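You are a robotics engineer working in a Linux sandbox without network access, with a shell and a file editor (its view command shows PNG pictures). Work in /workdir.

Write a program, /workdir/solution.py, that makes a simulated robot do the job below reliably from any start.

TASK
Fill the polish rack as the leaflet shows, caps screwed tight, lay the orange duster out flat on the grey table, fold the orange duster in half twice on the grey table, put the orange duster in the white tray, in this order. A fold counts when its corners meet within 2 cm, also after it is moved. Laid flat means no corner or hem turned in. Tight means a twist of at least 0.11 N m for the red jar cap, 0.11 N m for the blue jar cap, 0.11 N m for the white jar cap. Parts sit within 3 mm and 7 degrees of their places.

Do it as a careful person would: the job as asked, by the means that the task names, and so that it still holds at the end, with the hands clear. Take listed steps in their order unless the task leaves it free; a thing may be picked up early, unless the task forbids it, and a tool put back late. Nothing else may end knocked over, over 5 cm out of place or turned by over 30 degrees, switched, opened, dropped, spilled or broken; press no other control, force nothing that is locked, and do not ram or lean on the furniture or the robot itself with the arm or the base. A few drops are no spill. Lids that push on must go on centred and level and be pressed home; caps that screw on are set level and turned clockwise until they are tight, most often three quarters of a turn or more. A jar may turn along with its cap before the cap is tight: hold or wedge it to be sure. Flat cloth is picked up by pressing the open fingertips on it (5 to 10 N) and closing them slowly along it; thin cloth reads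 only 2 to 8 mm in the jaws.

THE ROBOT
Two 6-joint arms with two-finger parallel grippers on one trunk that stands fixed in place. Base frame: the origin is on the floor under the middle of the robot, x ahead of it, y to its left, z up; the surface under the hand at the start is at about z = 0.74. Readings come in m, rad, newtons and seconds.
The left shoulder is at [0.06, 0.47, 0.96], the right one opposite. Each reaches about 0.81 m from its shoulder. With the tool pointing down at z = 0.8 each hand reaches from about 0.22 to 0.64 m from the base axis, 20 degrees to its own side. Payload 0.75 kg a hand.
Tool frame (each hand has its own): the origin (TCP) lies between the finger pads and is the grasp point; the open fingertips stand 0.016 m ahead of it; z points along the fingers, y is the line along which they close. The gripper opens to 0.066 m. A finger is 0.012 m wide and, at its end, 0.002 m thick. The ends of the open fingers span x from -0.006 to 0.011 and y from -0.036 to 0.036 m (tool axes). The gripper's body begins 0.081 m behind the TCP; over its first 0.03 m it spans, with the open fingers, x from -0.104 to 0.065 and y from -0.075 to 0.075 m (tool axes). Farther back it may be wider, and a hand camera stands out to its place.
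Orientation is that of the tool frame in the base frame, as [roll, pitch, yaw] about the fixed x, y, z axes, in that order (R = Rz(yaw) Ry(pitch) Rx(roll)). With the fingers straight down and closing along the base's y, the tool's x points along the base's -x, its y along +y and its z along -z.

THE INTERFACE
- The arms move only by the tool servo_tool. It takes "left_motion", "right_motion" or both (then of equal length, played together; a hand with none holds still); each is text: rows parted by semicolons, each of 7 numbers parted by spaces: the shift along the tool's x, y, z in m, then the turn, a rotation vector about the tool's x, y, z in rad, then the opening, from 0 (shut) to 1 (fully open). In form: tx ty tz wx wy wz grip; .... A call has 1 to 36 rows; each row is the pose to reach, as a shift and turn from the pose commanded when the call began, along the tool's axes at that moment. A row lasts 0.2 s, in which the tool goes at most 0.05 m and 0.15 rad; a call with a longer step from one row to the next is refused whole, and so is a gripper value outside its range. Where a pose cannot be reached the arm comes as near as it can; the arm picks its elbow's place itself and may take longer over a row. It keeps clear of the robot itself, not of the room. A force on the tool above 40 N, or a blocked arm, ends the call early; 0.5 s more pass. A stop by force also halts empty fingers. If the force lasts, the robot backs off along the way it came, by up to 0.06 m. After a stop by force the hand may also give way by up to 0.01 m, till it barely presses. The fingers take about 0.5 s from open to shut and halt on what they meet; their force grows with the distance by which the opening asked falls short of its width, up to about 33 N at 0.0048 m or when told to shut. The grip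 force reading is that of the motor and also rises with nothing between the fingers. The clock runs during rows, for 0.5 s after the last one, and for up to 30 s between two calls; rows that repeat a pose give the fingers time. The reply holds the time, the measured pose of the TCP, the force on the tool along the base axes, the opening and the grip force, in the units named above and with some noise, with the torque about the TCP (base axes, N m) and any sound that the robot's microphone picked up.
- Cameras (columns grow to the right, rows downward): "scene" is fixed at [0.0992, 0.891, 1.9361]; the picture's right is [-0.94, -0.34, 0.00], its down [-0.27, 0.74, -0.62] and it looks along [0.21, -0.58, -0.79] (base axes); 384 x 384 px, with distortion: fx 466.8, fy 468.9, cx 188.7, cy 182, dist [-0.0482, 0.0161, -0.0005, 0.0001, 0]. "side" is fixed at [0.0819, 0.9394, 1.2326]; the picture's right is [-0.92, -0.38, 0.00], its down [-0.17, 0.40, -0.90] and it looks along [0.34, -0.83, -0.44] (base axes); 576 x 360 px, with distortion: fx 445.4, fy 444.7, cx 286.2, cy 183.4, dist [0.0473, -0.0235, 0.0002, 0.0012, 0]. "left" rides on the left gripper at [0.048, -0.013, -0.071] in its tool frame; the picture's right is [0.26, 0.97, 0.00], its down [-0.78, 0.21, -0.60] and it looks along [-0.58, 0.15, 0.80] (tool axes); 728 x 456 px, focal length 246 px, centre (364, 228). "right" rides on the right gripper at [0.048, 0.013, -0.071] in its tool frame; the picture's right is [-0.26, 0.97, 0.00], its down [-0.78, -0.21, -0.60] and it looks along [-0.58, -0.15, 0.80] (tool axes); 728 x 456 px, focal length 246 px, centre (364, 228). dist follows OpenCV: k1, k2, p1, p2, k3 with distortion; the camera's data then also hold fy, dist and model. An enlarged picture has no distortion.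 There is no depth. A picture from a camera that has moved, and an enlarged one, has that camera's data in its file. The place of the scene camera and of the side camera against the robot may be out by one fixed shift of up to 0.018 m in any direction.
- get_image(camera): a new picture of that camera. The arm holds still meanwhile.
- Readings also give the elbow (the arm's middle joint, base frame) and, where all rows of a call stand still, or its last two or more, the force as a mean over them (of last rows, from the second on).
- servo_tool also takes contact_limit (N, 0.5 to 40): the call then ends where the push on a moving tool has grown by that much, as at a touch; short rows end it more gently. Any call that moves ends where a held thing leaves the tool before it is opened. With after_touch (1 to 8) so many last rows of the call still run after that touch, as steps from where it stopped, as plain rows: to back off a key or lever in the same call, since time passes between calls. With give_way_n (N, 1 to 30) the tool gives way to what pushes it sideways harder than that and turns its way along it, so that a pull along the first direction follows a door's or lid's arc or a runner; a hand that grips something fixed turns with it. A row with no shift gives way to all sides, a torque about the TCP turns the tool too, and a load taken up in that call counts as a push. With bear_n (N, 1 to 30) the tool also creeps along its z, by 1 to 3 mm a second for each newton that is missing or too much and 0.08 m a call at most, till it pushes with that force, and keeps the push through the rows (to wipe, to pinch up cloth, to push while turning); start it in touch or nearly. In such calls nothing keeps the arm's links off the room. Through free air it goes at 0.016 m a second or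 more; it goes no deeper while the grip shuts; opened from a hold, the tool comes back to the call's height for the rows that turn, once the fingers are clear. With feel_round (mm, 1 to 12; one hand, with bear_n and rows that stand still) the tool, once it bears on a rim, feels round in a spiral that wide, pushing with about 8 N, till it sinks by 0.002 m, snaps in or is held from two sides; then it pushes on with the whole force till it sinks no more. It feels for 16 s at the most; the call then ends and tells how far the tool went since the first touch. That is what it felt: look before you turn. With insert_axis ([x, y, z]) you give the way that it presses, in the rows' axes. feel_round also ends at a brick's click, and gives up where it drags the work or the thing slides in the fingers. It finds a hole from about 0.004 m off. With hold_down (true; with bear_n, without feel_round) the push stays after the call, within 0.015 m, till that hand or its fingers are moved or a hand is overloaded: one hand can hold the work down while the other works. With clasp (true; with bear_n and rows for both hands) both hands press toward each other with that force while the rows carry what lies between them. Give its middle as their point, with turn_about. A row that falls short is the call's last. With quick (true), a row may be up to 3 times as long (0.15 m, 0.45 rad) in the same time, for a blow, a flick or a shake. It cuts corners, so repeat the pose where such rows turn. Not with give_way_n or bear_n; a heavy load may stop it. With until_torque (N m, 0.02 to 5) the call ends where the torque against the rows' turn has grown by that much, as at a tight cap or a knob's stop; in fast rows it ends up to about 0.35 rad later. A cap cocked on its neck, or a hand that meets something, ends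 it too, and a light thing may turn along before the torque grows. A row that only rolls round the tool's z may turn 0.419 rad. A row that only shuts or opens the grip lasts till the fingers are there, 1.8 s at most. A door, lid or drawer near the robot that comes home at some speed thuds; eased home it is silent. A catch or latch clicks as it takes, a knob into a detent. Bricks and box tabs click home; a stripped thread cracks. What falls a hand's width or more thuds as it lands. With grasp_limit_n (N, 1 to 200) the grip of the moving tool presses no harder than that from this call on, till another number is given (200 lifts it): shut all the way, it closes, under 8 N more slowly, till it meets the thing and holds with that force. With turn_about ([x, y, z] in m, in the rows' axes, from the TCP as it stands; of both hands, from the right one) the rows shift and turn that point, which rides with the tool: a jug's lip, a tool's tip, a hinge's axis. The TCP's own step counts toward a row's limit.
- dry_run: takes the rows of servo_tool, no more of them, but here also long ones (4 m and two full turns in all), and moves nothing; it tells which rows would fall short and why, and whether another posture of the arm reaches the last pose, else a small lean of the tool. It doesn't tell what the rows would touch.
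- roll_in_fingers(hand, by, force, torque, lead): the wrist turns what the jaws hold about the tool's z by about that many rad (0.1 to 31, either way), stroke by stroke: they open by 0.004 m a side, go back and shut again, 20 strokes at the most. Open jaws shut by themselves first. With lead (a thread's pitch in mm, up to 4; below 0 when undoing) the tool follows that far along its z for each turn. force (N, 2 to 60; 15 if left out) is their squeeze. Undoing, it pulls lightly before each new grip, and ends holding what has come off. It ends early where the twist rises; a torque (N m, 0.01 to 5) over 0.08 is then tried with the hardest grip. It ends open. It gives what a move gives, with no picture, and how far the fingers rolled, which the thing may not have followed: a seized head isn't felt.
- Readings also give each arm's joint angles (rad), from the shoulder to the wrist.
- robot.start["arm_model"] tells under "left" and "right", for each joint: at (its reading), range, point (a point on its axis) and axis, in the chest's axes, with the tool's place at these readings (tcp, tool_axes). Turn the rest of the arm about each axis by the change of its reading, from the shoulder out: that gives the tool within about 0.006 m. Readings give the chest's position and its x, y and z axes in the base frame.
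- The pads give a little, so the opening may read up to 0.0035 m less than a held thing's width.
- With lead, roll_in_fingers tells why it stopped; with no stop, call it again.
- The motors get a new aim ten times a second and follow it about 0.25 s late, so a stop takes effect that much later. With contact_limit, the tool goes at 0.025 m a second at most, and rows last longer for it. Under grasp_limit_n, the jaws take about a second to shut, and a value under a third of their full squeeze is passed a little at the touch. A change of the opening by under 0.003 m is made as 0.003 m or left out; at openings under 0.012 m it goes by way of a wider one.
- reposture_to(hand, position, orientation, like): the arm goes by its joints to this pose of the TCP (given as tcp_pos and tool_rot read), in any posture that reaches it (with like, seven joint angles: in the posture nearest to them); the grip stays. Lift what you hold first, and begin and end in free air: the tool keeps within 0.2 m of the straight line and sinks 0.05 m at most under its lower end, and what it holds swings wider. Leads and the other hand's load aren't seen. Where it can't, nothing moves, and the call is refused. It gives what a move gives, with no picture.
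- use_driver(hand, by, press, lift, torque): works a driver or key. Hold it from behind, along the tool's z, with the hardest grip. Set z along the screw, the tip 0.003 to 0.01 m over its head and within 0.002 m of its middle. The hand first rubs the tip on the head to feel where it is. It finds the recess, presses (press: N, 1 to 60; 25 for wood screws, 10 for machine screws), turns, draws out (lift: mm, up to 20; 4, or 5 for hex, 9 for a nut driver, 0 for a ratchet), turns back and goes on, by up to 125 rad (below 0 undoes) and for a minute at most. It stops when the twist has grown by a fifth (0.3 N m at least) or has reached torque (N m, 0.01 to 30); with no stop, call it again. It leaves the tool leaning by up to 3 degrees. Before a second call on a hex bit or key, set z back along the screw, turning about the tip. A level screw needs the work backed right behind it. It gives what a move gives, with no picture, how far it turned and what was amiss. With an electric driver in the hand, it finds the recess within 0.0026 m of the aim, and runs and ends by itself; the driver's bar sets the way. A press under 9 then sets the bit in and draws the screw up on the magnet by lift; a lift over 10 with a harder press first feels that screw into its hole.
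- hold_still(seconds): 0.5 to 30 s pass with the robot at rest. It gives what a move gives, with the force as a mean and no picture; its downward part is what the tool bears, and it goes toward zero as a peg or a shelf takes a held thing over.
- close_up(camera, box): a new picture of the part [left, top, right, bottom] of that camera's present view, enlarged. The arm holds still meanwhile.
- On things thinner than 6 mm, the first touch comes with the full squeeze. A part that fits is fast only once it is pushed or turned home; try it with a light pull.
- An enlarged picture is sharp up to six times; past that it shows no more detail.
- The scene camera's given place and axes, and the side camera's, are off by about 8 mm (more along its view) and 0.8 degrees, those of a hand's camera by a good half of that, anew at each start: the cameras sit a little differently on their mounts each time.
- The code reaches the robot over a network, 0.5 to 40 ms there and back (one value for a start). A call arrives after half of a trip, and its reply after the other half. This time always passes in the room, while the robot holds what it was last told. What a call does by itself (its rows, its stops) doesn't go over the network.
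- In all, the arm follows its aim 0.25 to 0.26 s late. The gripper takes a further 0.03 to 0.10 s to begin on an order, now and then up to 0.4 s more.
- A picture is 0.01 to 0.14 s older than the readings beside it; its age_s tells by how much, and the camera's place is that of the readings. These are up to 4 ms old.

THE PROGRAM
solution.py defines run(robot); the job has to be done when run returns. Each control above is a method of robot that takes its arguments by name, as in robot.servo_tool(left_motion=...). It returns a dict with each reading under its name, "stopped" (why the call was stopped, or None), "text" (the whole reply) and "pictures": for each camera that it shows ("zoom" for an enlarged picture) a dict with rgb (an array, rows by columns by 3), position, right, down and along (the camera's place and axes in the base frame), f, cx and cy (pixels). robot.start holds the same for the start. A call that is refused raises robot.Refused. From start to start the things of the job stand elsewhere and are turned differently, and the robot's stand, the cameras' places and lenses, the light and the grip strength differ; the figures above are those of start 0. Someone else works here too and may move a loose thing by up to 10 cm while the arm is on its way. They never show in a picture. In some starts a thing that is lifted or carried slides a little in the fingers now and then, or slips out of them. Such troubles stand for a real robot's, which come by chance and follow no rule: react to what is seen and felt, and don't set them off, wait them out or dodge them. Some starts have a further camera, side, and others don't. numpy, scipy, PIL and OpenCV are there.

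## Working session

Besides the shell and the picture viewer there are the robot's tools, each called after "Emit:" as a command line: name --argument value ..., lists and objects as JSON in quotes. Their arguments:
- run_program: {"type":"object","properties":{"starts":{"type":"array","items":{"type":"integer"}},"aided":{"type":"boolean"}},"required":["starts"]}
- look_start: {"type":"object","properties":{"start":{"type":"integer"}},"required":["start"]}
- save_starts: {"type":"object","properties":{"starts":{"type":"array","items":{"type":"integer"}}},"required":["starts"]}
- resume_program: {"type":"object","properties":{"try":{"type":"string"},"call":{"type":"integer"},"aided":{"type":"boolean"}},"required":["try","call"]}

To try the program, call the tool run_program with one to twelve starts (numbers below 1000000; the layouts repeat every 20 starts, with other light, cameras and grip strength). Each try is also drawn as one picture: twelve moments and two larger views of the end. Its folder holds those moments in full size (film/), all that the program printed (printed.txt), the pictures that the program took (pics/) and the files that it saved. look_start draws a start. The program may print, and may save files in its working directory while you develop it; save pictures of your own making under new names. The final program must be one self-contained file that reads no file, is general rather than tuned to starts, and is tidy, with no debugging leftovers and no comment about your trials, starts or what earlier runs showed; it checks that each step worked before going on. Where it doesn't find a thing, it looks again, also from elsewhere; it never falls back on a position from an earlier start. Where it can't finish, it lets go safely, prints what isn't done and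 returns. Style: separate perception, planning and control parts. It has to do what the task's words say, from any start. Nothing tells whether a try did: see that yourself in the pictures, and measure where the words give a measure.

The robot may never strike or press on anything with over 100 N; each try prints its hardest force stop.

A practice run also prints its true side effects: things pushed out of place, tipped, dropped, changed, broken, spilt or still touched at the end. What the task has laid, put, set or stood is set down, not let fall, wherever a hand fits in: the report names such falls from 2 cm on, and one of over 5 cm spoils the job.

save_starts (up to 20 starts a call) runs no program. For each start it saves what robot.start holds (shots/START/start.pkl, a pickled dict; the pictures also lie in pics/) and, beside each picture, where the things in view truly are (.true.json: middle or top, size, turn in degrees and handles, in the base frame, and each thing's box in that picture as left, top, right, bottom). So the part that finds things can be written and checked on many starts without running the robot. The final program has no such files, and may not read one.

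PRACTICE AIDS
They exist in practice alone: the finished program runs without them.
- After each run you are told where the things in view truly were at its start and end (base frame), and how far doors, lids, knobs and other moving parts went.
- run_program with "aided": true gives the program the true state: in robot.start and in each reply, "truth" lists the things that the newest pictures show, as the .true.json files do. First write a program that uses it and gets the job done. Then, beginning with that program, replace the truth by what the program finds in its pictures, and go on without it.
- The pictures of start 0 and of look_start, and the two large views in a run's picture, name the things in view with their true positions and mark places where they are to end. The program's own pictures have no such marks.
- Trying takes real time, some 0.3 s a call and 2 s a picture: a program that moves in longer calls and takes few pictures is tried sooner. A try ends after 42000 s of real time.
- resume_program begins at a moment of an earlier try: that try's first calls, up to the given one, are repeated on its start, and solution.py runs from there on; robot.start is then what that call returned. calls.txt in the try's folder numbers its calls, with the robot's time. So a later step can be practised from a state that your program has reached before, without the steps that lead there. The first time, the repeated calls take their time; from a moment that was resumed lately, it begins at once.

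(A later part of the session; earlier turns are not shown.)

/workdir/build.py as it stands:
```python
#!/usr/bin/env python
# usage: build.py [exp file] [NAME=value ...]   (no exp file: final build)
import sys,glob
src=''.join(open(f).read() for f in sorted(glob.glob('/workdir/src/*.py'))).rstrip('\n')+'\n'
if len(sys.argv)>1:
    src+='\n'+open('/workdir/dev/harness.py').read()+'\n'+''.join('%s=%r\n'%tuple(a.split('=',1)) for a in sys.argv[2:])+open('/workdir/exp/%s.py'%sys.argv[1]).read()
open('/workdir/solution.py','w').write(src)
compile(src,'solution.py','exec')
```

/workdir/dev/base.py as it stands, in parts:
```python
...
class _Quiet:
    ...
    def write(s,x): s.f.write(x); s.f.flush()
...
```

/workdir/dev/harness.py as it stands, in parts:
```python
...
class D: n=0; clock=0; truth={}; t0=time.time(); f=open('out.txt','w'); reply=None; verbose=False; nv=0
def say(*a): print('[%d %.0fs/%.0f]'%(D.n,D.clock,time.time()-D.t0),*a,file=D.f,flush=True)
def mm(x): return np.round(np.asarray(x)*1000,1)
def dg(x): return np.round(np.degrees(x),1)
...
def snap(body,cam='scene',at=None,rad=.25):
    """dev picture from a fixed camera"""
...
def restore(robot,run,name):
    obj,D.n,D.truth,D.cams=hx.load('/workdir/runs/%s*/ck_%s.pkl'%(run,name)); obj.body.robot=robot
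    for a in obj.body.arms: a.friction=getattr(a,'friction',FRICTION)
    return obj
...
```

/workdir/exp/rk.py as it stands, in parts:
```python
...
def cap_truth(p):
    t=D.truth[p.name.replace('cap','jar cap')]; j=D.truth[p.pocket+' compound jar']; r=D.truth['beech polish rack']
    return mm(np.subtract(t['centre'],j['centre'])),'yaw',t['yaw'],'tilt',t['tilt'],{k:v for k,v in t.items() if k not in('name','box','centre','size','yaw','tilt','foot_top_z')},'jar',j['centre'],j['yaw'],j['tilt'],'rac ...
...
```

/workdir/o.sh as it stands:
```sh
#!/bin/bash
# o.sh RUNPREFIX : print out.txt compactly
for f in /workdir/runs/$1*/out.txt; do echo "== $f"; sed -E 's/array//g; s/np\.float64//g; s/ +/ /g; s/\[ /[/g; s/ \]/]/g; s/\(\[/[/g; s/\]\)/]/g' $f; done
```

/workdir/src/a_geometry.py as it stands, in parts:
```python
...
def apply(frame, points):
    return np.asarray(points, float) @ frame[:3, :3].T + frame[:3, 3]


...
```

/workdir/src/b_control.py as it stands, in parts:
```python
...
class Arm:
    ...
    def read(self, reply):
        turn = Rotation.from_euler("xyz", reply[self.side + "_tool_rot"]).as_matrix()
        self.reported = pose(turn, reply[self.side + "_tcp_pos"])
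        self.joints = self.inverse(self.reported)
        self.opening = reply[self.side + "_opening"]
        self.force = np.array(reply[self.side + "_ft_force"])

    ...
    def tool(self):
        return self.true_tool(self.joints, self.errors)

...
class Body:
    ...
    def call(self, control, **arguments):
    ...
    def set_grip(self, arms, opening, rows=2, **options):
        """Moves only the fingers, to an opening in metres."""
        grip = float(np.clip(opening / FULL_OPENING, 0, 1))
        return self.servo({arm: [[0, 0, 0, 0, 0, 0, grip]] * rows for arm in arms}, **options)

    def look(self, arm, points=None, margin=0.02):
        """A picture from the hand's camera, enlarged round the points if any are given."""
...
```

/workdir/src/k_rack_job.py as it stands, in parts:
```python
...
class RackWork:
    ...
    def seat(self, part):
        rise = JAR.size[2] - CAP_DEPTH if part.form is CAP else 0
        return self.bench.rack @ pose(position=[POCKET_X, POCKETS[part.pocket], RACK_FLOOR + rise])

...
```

Emit:
resume_program --try "036_start104" --call 162 --aided true

```text
start 104: the program ran to its end; ended at 371 s after 7 calls; force stops 0; side effects: pol rack is still touched; pol coarse is still touched; picture: runs/037_start104/film.png
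truly, at the start (base frame, m): coarse compound jar middle [0.435, 0.298, 0.773], turned -90.0 degrees; fine compound jar middle [0.435, 0.236, 0.773], turned -90.0 degrees; finish compound jar middle [0.307, 0.325, 0.77], turned 62.0 degrees; rough sanding block middle [0.4, 0.143, 0.774], turned -90.0 degrees; smooth sanding block middle [0.4, 0.189, 0.774], turned -90.0 degrees; red jar cap middle [0.365, 0.236, 0.753], turned 90.0 degrees; blue jar cap middle [0.444, 0.403, 0.753], turned -163.0 degrees; white jar cap middle [0.365, 0.298, 0.753], turned 90.0 degrees; orange duster middle [0.369, -0.39, 0.764], its own corners [[0.382, -0.372, 0.747], [0.442, -0.451, 0.75], [0.418, -0.355, 0.789], [0.276, -0.28, 0.782]], 32% lying open; grey table top [0.598, -0.055, 0.74], turned -90.0 degrees; linen tray top [0.653, -0.408, 0.744], turned -96.0 degrees; blue dish middle [0.397, -0.397, 0.755], turned -90.0 degrees; hard rubber board middle [0.46, 0.255, 0.743], turned -90.0 degrees; beech polish rack middle [0.53, 0.255, 0.759], turned -90.0 degrees
truly, at the end (base frame, m): coarse compound jar middle [0.536, 0.351, 0.783], turned -90.0 degrees; fine compound jar middle [0.535, 0.292, 0.783], turned 2.0 degrees; finish compound jar middle [0.535, 0.232, 0.783], turned 90.0 degrees; rough sanding block middle [0.4, 0.143, 0.774], turned -90.0 degrees; smooth sanding block middle [0.4, 0.189, 0.774], turned -90.0 degrees; red jar cap middle [0.536, 0.351, 0.808], turned -177.0 degrees; blue jar cap middle [0.444, 0.403, 0.753], turned -163.0 degrees; white jar cap middle [0.365, 0.299, 0.753], turned 90.0 degrees; orange duster middle [0.369, -0.39, 0.764], its own corners [[0.382, -0.372, 0.747], [0.442, -0.451, 0.75], [0.418, -0.355, 0.789], [0.276, -0.28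, 0.782]], 32% lying open; grey table top [0.598, -0.055, 0.74], turned -90.0 degrees; linen tray top [0.653, -0.408, 0.744], turned -96.0 degrees; beech polish rack middle [0.53, 0.256, 0.759], turned -90.0 degrees; hard rubber board middle [0.46, 0.255, 0.743], turned -90.0 degrees; blue dish middle [0.397, -0.397, 0.755], turned -90.0 degrees
```

```bash
cd /workdir && ./o.sh 037 | cut -c1-700; cat runs/037*/printed.txt | tail
```

```text
== /workdir/runs/037_start104/out.txt
[163 332s/219] call roll_in_fingers {'hand': 'left', 'by': 12, 'force': 15, 'torque': 0.16, 'lead': 3} the twist at the wrist rose to the torque asked for []
[163 332s/219] {'stopped': 'the twist at the wrist rose to the torque asked for', 'clock': 332.0, 'fingers rolled': 0.89, 'strokes': 3}
[164 332s/219] rolled [5.6 -2.7 -11.1] [-1.7 2.3 -41.] [-0.9 0.4 -1.3] 65.5 ([0., 0., 25.], 'yaw', -176.0, 'tilt', 0, {}, 'jar', [0.536, 0.351, 0.783], -89.0, 0, 'rack', [0.53, 0.256], -90.0)
[165 369s/255] call roll_in_fingers {'hand': 'left', 'by': 12, 'force': 15, 'torque': 0.16, 'lead': 3} the grip shut on nothing []
[165 369s/255] {'stopped': 'the grip shut on nothing', 'clock': 369.1, 'fingers rolled': 0.0, 'strokes': 1}
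[166 369s/256] rolled [10.3 -1.7 -32.4] [-1.9 3.2 -91.9] [0.3 -0.1 -0.4] 52.6 ([0., 0., 25.], 'yaw', -177.0, 'tilt', 1, {}, 'jar', [0.536, 0.351, 0.783], -90.0, 1, 'rack', [0.53, 0.256], -90.0)
[167 371s/259] call roll_in_fingers {'hand': 'left', 'by': 12, 'force': 15, 'torque': 0.16, 'lead': 3} the jaws are shut, and hold nothing []
[167 371s/259] {'stopped': 'the jaws are shut, and hold nothing', 'clock': 371.2, 'fingers rolled': 0.0, 'strokes': 0}
[168 371s/259] rolled [10.2 -1.7 -32.4] [-1.9 3.2 -91.9] [0.1 -0.1 0.] 52.6 ([0., 0., 25.], 'yaw', -177.0, 'tilt', 1, {}, 'jar', [0.536, 0.351, 0.783], -90.0, 1, 'rack', [0.53, 0.256], -90.0)
```

```bash
cd /workdir && cat > exp/r2.py <<'E'
exec(open('/workdir/exp/rk.py').read())
def main(robot):
    w=restore(robot,'036_start104','cap'); body=w.body; arm=w.arm; p=w.parts[3]; grip,held,seat=w.tmp; D.n=159; arm.read(robot.start)
    def show(tag,pic=1):
        r=D.reply
        if pic: body.look(arm,apply(seat,[0,0,0]),.035)
        say(tag,mm(arm.tool[:3,3]-seat[:3,3]),arm.force,mm(r['left_moment']),float(dg(arm.joints[5])),mm(arm.opening),cap_truth(p) if pic else '')
    def roll(by,step=.1,**o):
        n=int(np.ceil(abs(by)/step)); return body.call('servo_tool',left_motion='; '.join('0 0 0 0 0 %.4f %.3f'%(by*(k+1)/n,arm.grip) for k in range(n)),**o)
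    for k in range(4): roll(.7,.2,bear_n=3); show('roll')
    body.set_grip([arm],.04); show('open',0)
    for k in range(2): roll(-1.9,.3); show('back',0)
    body.set_grip([arm],0,grasp_limit_n=12); show('shut')
    for k in range(4): roll(.45,.15,until_torque=.1); show('roll')
    for k in range(16):
        roll(.07); show('step',k%2)
        if abs(D.reply['left_moment'][2])>.35: break
    snap(body,'side',seat[:3,3],.08)
E
./build.py r2
```

```text
(no output)
```

Emit:
resume_program --try "036_start104" --call 159 --aided true

```text
start 104: the program ran to its end; ended at 248 s after 46 calls; force stops 0; side effects: pol red cap is still touched; picture: runs/038_start104/film.png
truly, at the start (base frame, m): coarse compound jar middle [0.435, 0.298, 0.773], turned -90.0 degrees; fine compound jar middle [0.435, 0.236, 0.773], turned -90.0 degrees; finish compound jar middle [0.307, 0.325, 0.77], turned 62.0 degrees; rough sanding block middle [0.4, 0.143, 0.774], turned -90.0 degrees; smooth sanding block middle [0.4, 0.189, 0.774], turned -90.0 degrees; red jar cap middle [0.365, 0.236, 0.753], turned 90.0 degrees; blue jar cap middle [0.444, 0.403, 0.753], turned -163.0 degrees; white jar cap middle [0.365, 0.298, 0.753], turned 90.0 degrees; orange duster middle [0.369, -0.39, 0.764], its own corners [[0.382, -0.372, 0.747], [0.442, -0.451, 0.75], [0.418, -0.355, 0.789], [0.276, -0.28, 0.782]], 32% lying open; grey table top [0.598, -0.055, 0.74], turned -90.0 degrees; linen tray top [0.653, -0.408, 0.744], turned -96.0 degrees; blue dish middle [0.397, -0.397, 0.755], turned -90.0 degrees; hard rubber board middle [0.46, 0.255, 0.743], turned -90.0 degrees; beech polish rack middle [0.53, 0.255, 0.759], turned -90.0 degrees
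truly, at the end (base frame, m): coarse compound jar middle [0.537, 0.351, 0.784], turned -92.0 degrees; fine compound jar middle [0.536, 0.291, 0.783], turned 1.0 degrees; finish compound jar middle [0.536, 0.231, 0.783], turned 90.0 degrees; rough sanding block middle [0.4, 0.143, 0.774], turned -90.0 degrees; smooth sanding block middle [0.4, 0.189, 0.774], turned -90.0 degrees; red jar cap middle [0.538, 0.351, 0.809], turned 153.0 degrees; blue jar cap middle [0.444, 0.403, 0.753], turned -163.0 degrees; white jar cap middle [0.365, 0.298, 0.753], turned 90.0 degrees; orange duster middle [0.369, -0.39, 0.764], its own corners [[0.382, -0.372, 0.747], [0.442, -0.451, 0.75], [0.418, -0.355, 0.789], [0.276, -0.28, 0.782]], 32% lying open; grey table top [0.598, -0.055, 0.74], turned -90.0 degrees; linen tray top [0.653, -0.408, 0.744], turned -96.0 degrees; beech polish rack middle [0.531, 0.255, 0.759], turned -90.0 degrees; hard rubber board middle [0.46, 0.255, 0.743], turned -90.0 degrees; blue dish middle [0.397, -0.397, 0.755], turned -90.0 degrees
```

```bash
cd /workdir && ./o.sh 038 | cut -c1-300
```

```text
== /workdir/runs/038_start104/out.txt
[161 220s/120] roll [4.9 -2.3 21.1] [-0.1 -0.8 4.6] [-20. 150. 70.] -27.8 29.7 ([1., 0., 28.], 'yaw', 80.0, 'tilt', 2, {}, 'jar', [0.536, 0.351, 0.783], -91.0, 2, 'rack', [0.53, 0.255], -90.0)
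[163 221s/122] roll [3.6 -3.8 20.4] [0.2 -2.7 10.5] [190. 410. 100.] -68.1 29.7 ([1., 0., 27.], 'yaw', 40.0, 'tilt', 2, {}, 'jar', [0.537, 0.351, 0.783], -91.0, 2, 'rack', [0.531, 0.255], -90.0)
[165 222s/125] roll [1.8 -3.6 20.4] [-9.5 0.6 4.8] [-70. -170. 10.] -108.2 29.7 ([1., 0., 27.], 'yaw', 0.0, 'tilt', 2, {}, 'jar', [0.537, 0.351, 0.783], -90.0, 2, 'rack', [0.531, 0.255], -90.0)
[167 224s/128] roll [1.5 -2.1 20.] [-5.4 0.4 7.] [-80. 40. 90.] -148.1 29.7 ([2., 0., 27.], 'yaw', -40.0, 'tilt', 3, {}, 'jar', [0.537, 0.351, 0.783], -90.0, 3, 'rack', [0.531, 0.255], -90.0)
[168 225s/129] open [3. -1.5 19.9] [-1.6 0.2 1.4] [10. 260. 0.] -148.3 39.8 
[169 227s/130] back [3.4 -1.1 19.7] [-2.1 -0.7 0.9] [70. 160. 0.] -40.2 39.8 
[170 229s/131] back [3.7 -2. 20.1] [3.6 -1.1 1.8] [90. 230. -10.] 68.6 39.8 
[172 230s/133] shut [3.1 -1.3 19.] [-1.6 0.2 2.4] [-40. 0. -30.] 69.0 29.7 ([1., 0., 26.], 'yaw', -40.0, 'tilt', 2, {}, 'jar', [0.537, 0.351, 0.783], -90.0, 2, 'rack', [0.531, 0.255], -90.0)
[174 232s/136] roll [2.8 -1.1 18.8] [-0.8 0.3 1.5] [10. 110. 100.] 43.7 29.7 ([1., 0., 26.], 'yaw', -66.0, 'tilt', 2, {}, 'jar', [0.537, 0.351, 0.783], -92.0, 2, 'rack', [0.531, 0.255], -90.0)
[176 233s/138] roll [2.6 -1. 18.9] [-9.4 1.4 -0.4] [-40. -220. 30.] 17.8 29.7 ([0., 0., 26.], 'yaw', -92.0, 'tilt', 2, {}, 'jar', [0.537, 0.351, 0.783], -92.0, 2, 'rack', [0.531, 0.255], -90.0)
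[178 234s/141] roll [2.6 -0.9 18.9] [-4.7 0.9 0.5] [-20. 230. 30.] -7.8 29.7 ([0., 0., 25.], 'yaw', -117.0, 'tilt', 2, {}, 'jar', [0.537, 0.351, 0.784], -92.0, 2, 'rack', [0.531, 0.255], -90.0)
[180 235s/143] roll [2.6 -0.7 18.9] [-3.1 0.4 1.2] [-10. 230. 70.] -33.4 29.7 ([0., 0., 25.], 'yaw', -143.0, 'tilt', 1, {}, 'jar', [0.537, 0.351, 0.784], -92.0, 2, 'rack', [0.531, 0.255], -90.0)
[181 236s/144] step [2.7 -0.8 18.9] [-8.9 1.4 0.1] [-50. -100. 60.] -37.6 29.7 
[183 237s/146] step [2.7 -0.8 18.8] [-7.6 1. -0.1] [-60. 20. 60.] -41.8 29.7 ([0., 0., 25.], 'yaw', -151.0, 'tilt', 1, {}, 'jar', [0.537, 0.351, 0.784], -92.0, 2, 'rack', [0.531, 0.255], -90.0)
[184 238s/147] step [2.7 -0.8 18.8] [-7.2 1.2 0.4] [-50. 20. 80.] -45.7 29.7 
[186 238s/149] step [2.9 -0.8 18.8] [-8. 0.9 0.2] [-90. -20. 120.] -49.7 29.7 ([0., 0., 25.], 'yaw', -159.0, 'tilt', 1, {}, 'jar', [0.537, 0.351, 0.784], -92.0, 2, 'rack', [0.531, 0.255], -90.0)
[187 239s/150] step [2.9 -0.8 18.7] [-7.4 1.6 0.8] [-110. 10. 90.] -53.6 29.7 
[189 240s/152] step [2.8 -0.8 18.7] [-2.1 0.6 0.8] [-70. 10. 80.] -57.5 29.7 ([0., 0., 25.], 'yaw', -167.0, 'tilt', 1, {}, 'jar', [0.537, 0.351, 0.784], -92.0, 1, 'rack', [0.531, 0.255], -90.0)
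[190 241s/153] step [2.7 -0.7 18.6] [-0.6 0.2 0.5] [-20. 160. 90.] -61.6 29.7 
[192 241s/155] step [2.7 -0.7 18.5] [-1.6 -0.1 0.3] [-40. 50. 20.] -65.4 29.7 ([0., 0., 25.], 'yaw', -175.0, 'tilt', 1, {}, 'jar', [0.537, 0.351, 0.784], -92.0, 1, 'rack', [0.531, 0.255], -90.0)
[193 242s/156] step [2.7 -0.7 18.4] [1.5 -0.7 0.9] [-40. 170. 80.] -69.5 29.7 
[195 243s/158] step [2.7 -0.6 18.4] [-4. 0.7 0.1] [-100. -20. 80.] -73.8 29.7 ([0., 0., 25.], 'yaw', 177.0, 'tilt', 1, {}, 'jar', [0.537, 0.351, 0.784], -92.0, 1, 'rack', [0.531, 0.255], -90.0)
[196 244s/159] step [2.8 -0.6 18.4] [-4.9 0.5 -0.2] [-60. -20. 80.] -77.7 29.7 
[198 244s/161] step [2.8 -0.6 18.5] [-7.8 1.9 -0.1] [-140. -120. 50.] -81.9 29.7 ([1., 0., 25.], 'yaw', 169.0, 'tilt', 1, {}, 'jar', [0.537, 0.351, 0.784], -92.0, 2, 'rack', [0.531, 0.255], -90.0)
[199 245s/162] step [2.9 -0.6 18.5] [-8.2 1.5 0.5] [-90. -60. 70.] -85.9 29.7 
[201 246s/163] step [2.9 -0.5 18.4] [-7.8 0.9 -0.2] [-90. -80. 70.] -89.6 29.7 ([1., 0., 25.], 'yaw', 161.0, 'tilt', 2, {}, 'jar', [0.537, 0.351, 0.784], -92.0, 2, 'rack', [0.531, 0.255], -90.0)
[202 247s/164] step [2.9 -0.5 18.5] [-2.4 0. 1.] [-30. 90. 60.] -93.5 29.7 
[204 248s/166] step [2.9 -0.5 18.3] [-1.7 -1.1 0.8] [-40. 80. 100.] -97.6 29.7 ([1., 0., 25.], 'yaw', 153.0, 'tilt', 2, {}, 'jar', [0.537, 0.351, 0.784], -92.0, 2, 'rack', [0.531, 0.255], -90.0)
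```

```bash
cd /workdir && python - <<'E'
s=open('exp/r2.py').read()
a=s.index('    for k in range(4): roll(.7')
s=s[:a].replace('D.n=159','D.n=205; arm.grip=0')+'''    for j in range(2):
        body.set_grip([arm],.04); show('open',0)
        for k in range(2): roll(-1.9,.3)
        show('back',0); body.set_grip([arm],0,grasp_limit_n=12); show('shut')
        for k in range(25):
            roll(.14,.07); show('step',k%3==0)
            if abs(D.reply['left_moment'][2])>.2: break
        if abs(D.reply['left_moment'][2])>.2: break
    for k in range(6): show('same'); roll(.02); show('step',0)
    snap(body,'side',seat[:3,3],.08)
'''
open('exp/r2.py','w').write(s)
E
./build.py r2
```

```text
(no output)
```

Emit:
resume_program --try "038_start104" --call 205 --aided true

```text
start 104: the program ran to its end; ended at 290 s after 59 calls; force stops 0; side effects: pol red cap is still touched; picture: runs/039_start104/film.png
truly, at the start (base frame, m): coarse compound jar middle [0.435, 0.298, 0.773], turned -90.0 degrees; fine compound jar middle [0.435, 0.236, 0.773], turned -90.0 degrees; finish compound jar middle [0.307, 0.325, 0.77], turned 62.0 degrees; rough sanding block middle [0.4, 0.143, 0.774], turned -90.0 degrees; smooth sanding block middle [0.4, 0.189, 0.774], turned -90.0 degrees; red jar cap middle [0.365, 0.236, 0.753], turned 90.0 degrees; blue jar cap middle [0.444, 0.403, 0.753], turned -163.0 degrees; white jar cap middle [0.365, 0.298, 0.753], turned 90.0 degrees; orange duster middle [0.369, -0.39, 0.764], its own corners [[0.382, -0.372, 0.747], [0.442, -0.451, 0.75], [0.418, -0.355, 0.789], [0.276, -0.28, 0.782]], 32% lying open; grey table top [0.598, -0.055, 0.74], turned -90.0 degrees; linen tray top [0.653, -0.408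, 0.744], turned -96.0 degrees; blue dish middle [0.397, -0.397, 0.755], turned -90.0 degrees; hard rubber board middle [0.46, 0.255, 0.743], turned -90.0 degrees; beech polish rack middle [0.53, 0.255, 0.759], turned -90.0 degrees
truly, at the end (base frame, m): coarse compound jar middle [0.537, 0.352, 0.783], turned -93.0 degrees; fine compound jar middle [0.536, 0.291, 0.783], turned 1.0 degrees; finish compound jar middle [0.536, 0.231, 0.783], turned 90.0 degrees; rough sanding block middle [0.4, 0.143, 0.774], turned -90.0 degrees; smooth sanding block middle [0.4, 0.189, 0.774], turned -90.0 degrees; red jar cap middle [0.538, 0.352, 0.807], turned -55.0 degrees; blue jar cap middle [0.444, 0.403, 0.753], turned -163.0 degrees; white jar cap middle [0.366, 0.298, 0.753], turned 90.0 degrees; orange duster middle [0.369, -0.39, 0.764], its own corners [[0.382, -0.372, 0.747], [0.442, -0.451, 0.75], [0.418, -0.355, 0.789], [0.276, -0.28, 0.782]], 32% lying open; grey table top [0.598, -0.055, 0.74], turned -90.0 degrees; linen tray top [0.653, -0.408, 0.744], turned -96.0 degrees; beech polish rack middle [0.531, 0.255, 0.759], turned -90.0 degrees; hard rubber board middle [0.461, 0.255, 0.743], turned -90.0 degrees; blue dish middle [0.397, -0.397, 0.755], turned -90.0 degrees
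```

```bash
cd /workdir && ./o.sh 039 | cut -c1-300 | sed "s/'//g; s/, {}//; s/\[0.53[0-9], 0.351, 0.78[0-9]\]//" 
```

```text
== /workdir/runs/039_start104/out.txt
[206 249s/44] open [3. -0.6 18.1] [-4.1 0.9 0.8] [-30. -120. 20.] -98.0 39.8 
[208 252s/46] back [3.2 -0.3 17.8] [3.9 -0.2 0.6] [60. 220. 40.] 119.3 39.8 
[210 254s/49] shut [3.2 -1.2 18.1] [-5.3 0.6 -0.1] [-60. -260. -20.] 119.6 29.1 ([1., 0., 25.], yaw, 154.0, tilt, 1, jar, , -92.0, 1, rack, [0.531, 0.255], -90.0)
[212 255s/51] step [3.1 -1.1 18.1] [-2.2 0.8 -0.4] [-80. -80. 60.] 112.2 29.1 ([1., 0., 25.], yaw, 146.0, tilt, 1, jar, , -92.0, 1, rack, [0.531, 0.255], -90.0)
[213 256s/53] step [3. -1.1 18.] [-1.5 0.1 1.3] [-70. 50. 70.] 103.9 29.1 
[214 257s/54] step [3. -1. 17.8] [-0.3 -0.2 0.3] [-50. 140. 100.] 96.2 29.1 
[216 258s/56] step [3. -1. 17.7] [-0.8 0.4 1.6] [-70. 80. 70.] 87.9 29.1 ([1., 0., 25.], yaw, 122.0, tilt, 1, jar, , -92.0, 1, rack, [0.531, 0.255], -90.0)
[217 259s/58] step [2.9 -1. 17.7] [-8.4 2.1 0.5] [-90. -140. 60.] 80.0 29.1 
[218 260s/59] step [2.9 -0.9 17.7] [-5.4 1.3 0.1] [-80. -180. 40.] 71.9 29.1 
[220 261s/61] step [2.9 -0.7 17.7] [1.8 0.1 1.9] [130. 220. 10.] 63.3 29.1 ([1., 1., 25.], yaw, 98.0, tilt, 2, jar, , -92.0, 2, rack, [0.531, 0.255], -90.0)
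[221 262s/63] step [2.8 -0.7 17.6] [2.9 -1.5 2.9] [0. 240. 100.] 55.8 29.1 
[222 263s/65] step [2.8 -0.7 17.5] [-6.7 1.2 0.3] [-60. -120. 70.] 48.0 29.1 
[224 264s/67] step [2.8 -0.6 17.6] [-7.3 1.9 0.3] [-140. -200. 80.] 39.9 29.1 ([1., 1., 25.], yaw, 74.0, tilt, 2, jar, , -92.0, 2, rack, [0.531, 0.255], -90.0)
[225 265s/68] step [2.8 -0.6 17.5] [-2.1 1.3 0.4] [-90. -100. 40.] 31.8 29.1 
[226 266s/69] step [2.9 -0.5 17.4] [4.3 -1.3 0.8] [180. 240. 0.] 23.3 29.1 
[228 267s/71] step [2.9 -0.4 17.4] [-0.3 -1.6 1.1] [-10. 110. 70.] 15.9 29.1 ([1., 1., 24.], yaw, 50.0, tilt, 2, jar, , -92.0, 2, rack, [0.531, 0.255], -90.0)
[229 268s/73] step [3. -0.4 17.4] [-7.9 2.5 0.] [-140. -80. 50.] 7.4 29.1 
[230 269s/74] step [3. -0.3 17.3] [-0.6 0.4 -0.4] [-20. -30. 80.] -0.2 29.1 
[232 270s/76] step [3.1 -0.3 17.3] [-1.2 0.4 0.8] [10. -20. 60.] -8.4 29.1 ([1., 1., 24.], yaw, 26.0, tilt, 2, jar, , -92.0, 2, rack, [0.531, 0.255], -90.0)
[233 270s/78] step [3.1 -0.2 17.2] [-0.5 -0.2 -0.5] [-100. 60. 90.] -16.2 29.1 
[234 272s/79] step [3.1 -0.2 17.1] [-0.2 -0.2 1.1] [-110. 20. 60.] -24.5 29.1 
[236 272s/81] step [3.1 0. 17.1] [3.9 -1.1 0.9] [180. 260. -10.] -32.9 29.1 ([1., 1., 24.], yaw, 1.0, tilt, 2, jar, , -92.0, 2, rack, [0.531, 0.255], -90.0)
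[237 273s/83] step [3.2 0. 17.1] [-0.2 0.1 -0.8] [-50. 70. 100.] -40.6 29.1 
[238 274s/84] step [3.2 0.1 17.1] [0.6 -0.5 -0.3] [-50. 90. 70.] -48.3 29.1 
[240 275s/86] step [3.3 0.1 17.1] [-1.8 1.1 0.] [-60. 0. 60.] -56.6 29.1 ([1., 1., 23.], yaw, -22.0, tilt, 2, jar, , -92.0, 2, rack, [0.531, 0.255], -90.0)
[241 276s/88] step [3.4 0.1 17.] [1.7 -0.7 0.6] [190. 210. -20.] -64.9 29.1 
[242 277s/89] step [3.4 0.1 17.] [0.4 0. -0.4] [-90. 10. 120.] -72.5 29.1 
[244 278s/91] step [3.5 0.1 17.] [-0.8 -0.3 0.] [-20. -30. 180.] -80.1 29.1 ([1., 0., 23.], yaw, -46.0, tilt, 2, jar, , -92.0, 2, rack, [0.531, 0.255], -90.0)
[245 279s/92] open [3.6 0.1 17.] [-3.4 0.6 0.] [-70. -190. 10.] -81.0 40.0 
[247 283s/94] back [3.2 0. 16.5] [4.1 -1.7 1.] [10. 180. 50.] 136.2 40.0 
[249 284s/97] shut [3.3 0. 16.6] [0. 0.1 0.1] [90. -120. -20.] 136.4 29.4 ([1., 0., 23.], yaw, -45.0, tilt, 2, jar, [0.537, 0.352, 0.783], -92.0, 2, rack, [0.531, 0.255], -90.0)
[251 285s/99] step [3.2 0.1 16.6] [-6.8 1.9 0.4] [-80. -240. 230.] 129.5 29.4 ([1., 0., 24.], yaw, -52.0, tilt, 2, jar, [0.537, 0.352, 0.783], -93.0, 2, rack, [0.531, 0.255], -90.0)
[252 285s/99] same [3.2 0.1 16.6] [-6.8 1.9 0.4] [-80. -240. 230.] 129.5 29.4 ([1., 0., 24.], yaw, -52.0, tilt, 2, jar, [0.537, 0.352, 0.783], -93.0, 2, rack, [0.531, 0.255], -90.0)
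[253 286s/101] step [3.1 0.1 16.6] [0.3 0. 0.8] [-60. 200. 200.] 128.4 29.4 
[254 286s/101] same [3.1 0.1 16.6] [0.3 0. 0.8] [-60. 200. 200.] 128.4 29.4 ([1., 0., 24.], yaw, -52.0, tilt, 2, jar, [0.537, 0.352, 0.783], -93.0, 2, rack, [0.531, 0.255], -90.0)
[255 287s/102] step [2.8 0.2 16.8] [-7.7 2.1 -0.1] [-100. -290. 110.] 126.9 29.1 
[256 287s/103] same [2.8 0.2 16.8] [-7.7 2.1 -0.1] [-100. -290. 110.] 126.9 29.1 ([0., 0., 24.], yaw, -52.0, tilt, 2, jar, [0.537, 0.352, 0.783], -93.0, 2, rack, [0.531, 0.255], -90.0)
[257 288s/104] step [2.9 0.2 16.7] [-1.9 -0.1 0.5] [-20. 210. 200.] 126.5 29.1 
[258 288s/105] same [2.9 0.2 16.7] [-1.9 -0.1 0.5] [-20. 210. 200.] 126.5 29.1 ([0., 0., 24.], yaw, -52.0, tilt, 2, jar, [0.537, 0.352, 0.783], -93.0, 2, rack, [0.531, 0.255], -90.0)
[259 289s/107] step [3.2 -0.1 16.7] [-3.7 -0.1 -1.] [-30. -250. 170.] 125.1 29.1 
[260 289s/107] same [3.2 -0.1 16.7] [-3.7 -0.1 -1.] [-30. -250. 170.] 125.1 29.1 ([0., 0., 24.], yaw, -52.0, tilt, 2, jar, [0.537, 0.352, 0.783], -93.0, 2, rack, [0.531, 0.255], -90.0)
[261 289s/109] step [3.1 -0.1 16.7] [-4.4 0. 0.2] [-30. -360. 170.] 123.8 29.1 
[262 289s/109] same [3.1 -0.1 16.7] [-4.4 0. 0.2] [-30. -360. 170.] 123.8 29.1 ([0., 0., 24.], yaw, -53.0, tilt, 2, jar, [0.537, 0.352, 0.783], -93.0, 2, rack, [0.531, 0.255], -90.0)
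[263 290s/110] step [3.1 -0.1 16.7] [-8.4 1.4 -0.4] [-30. -310. 190.] 122.7 29.1 
```

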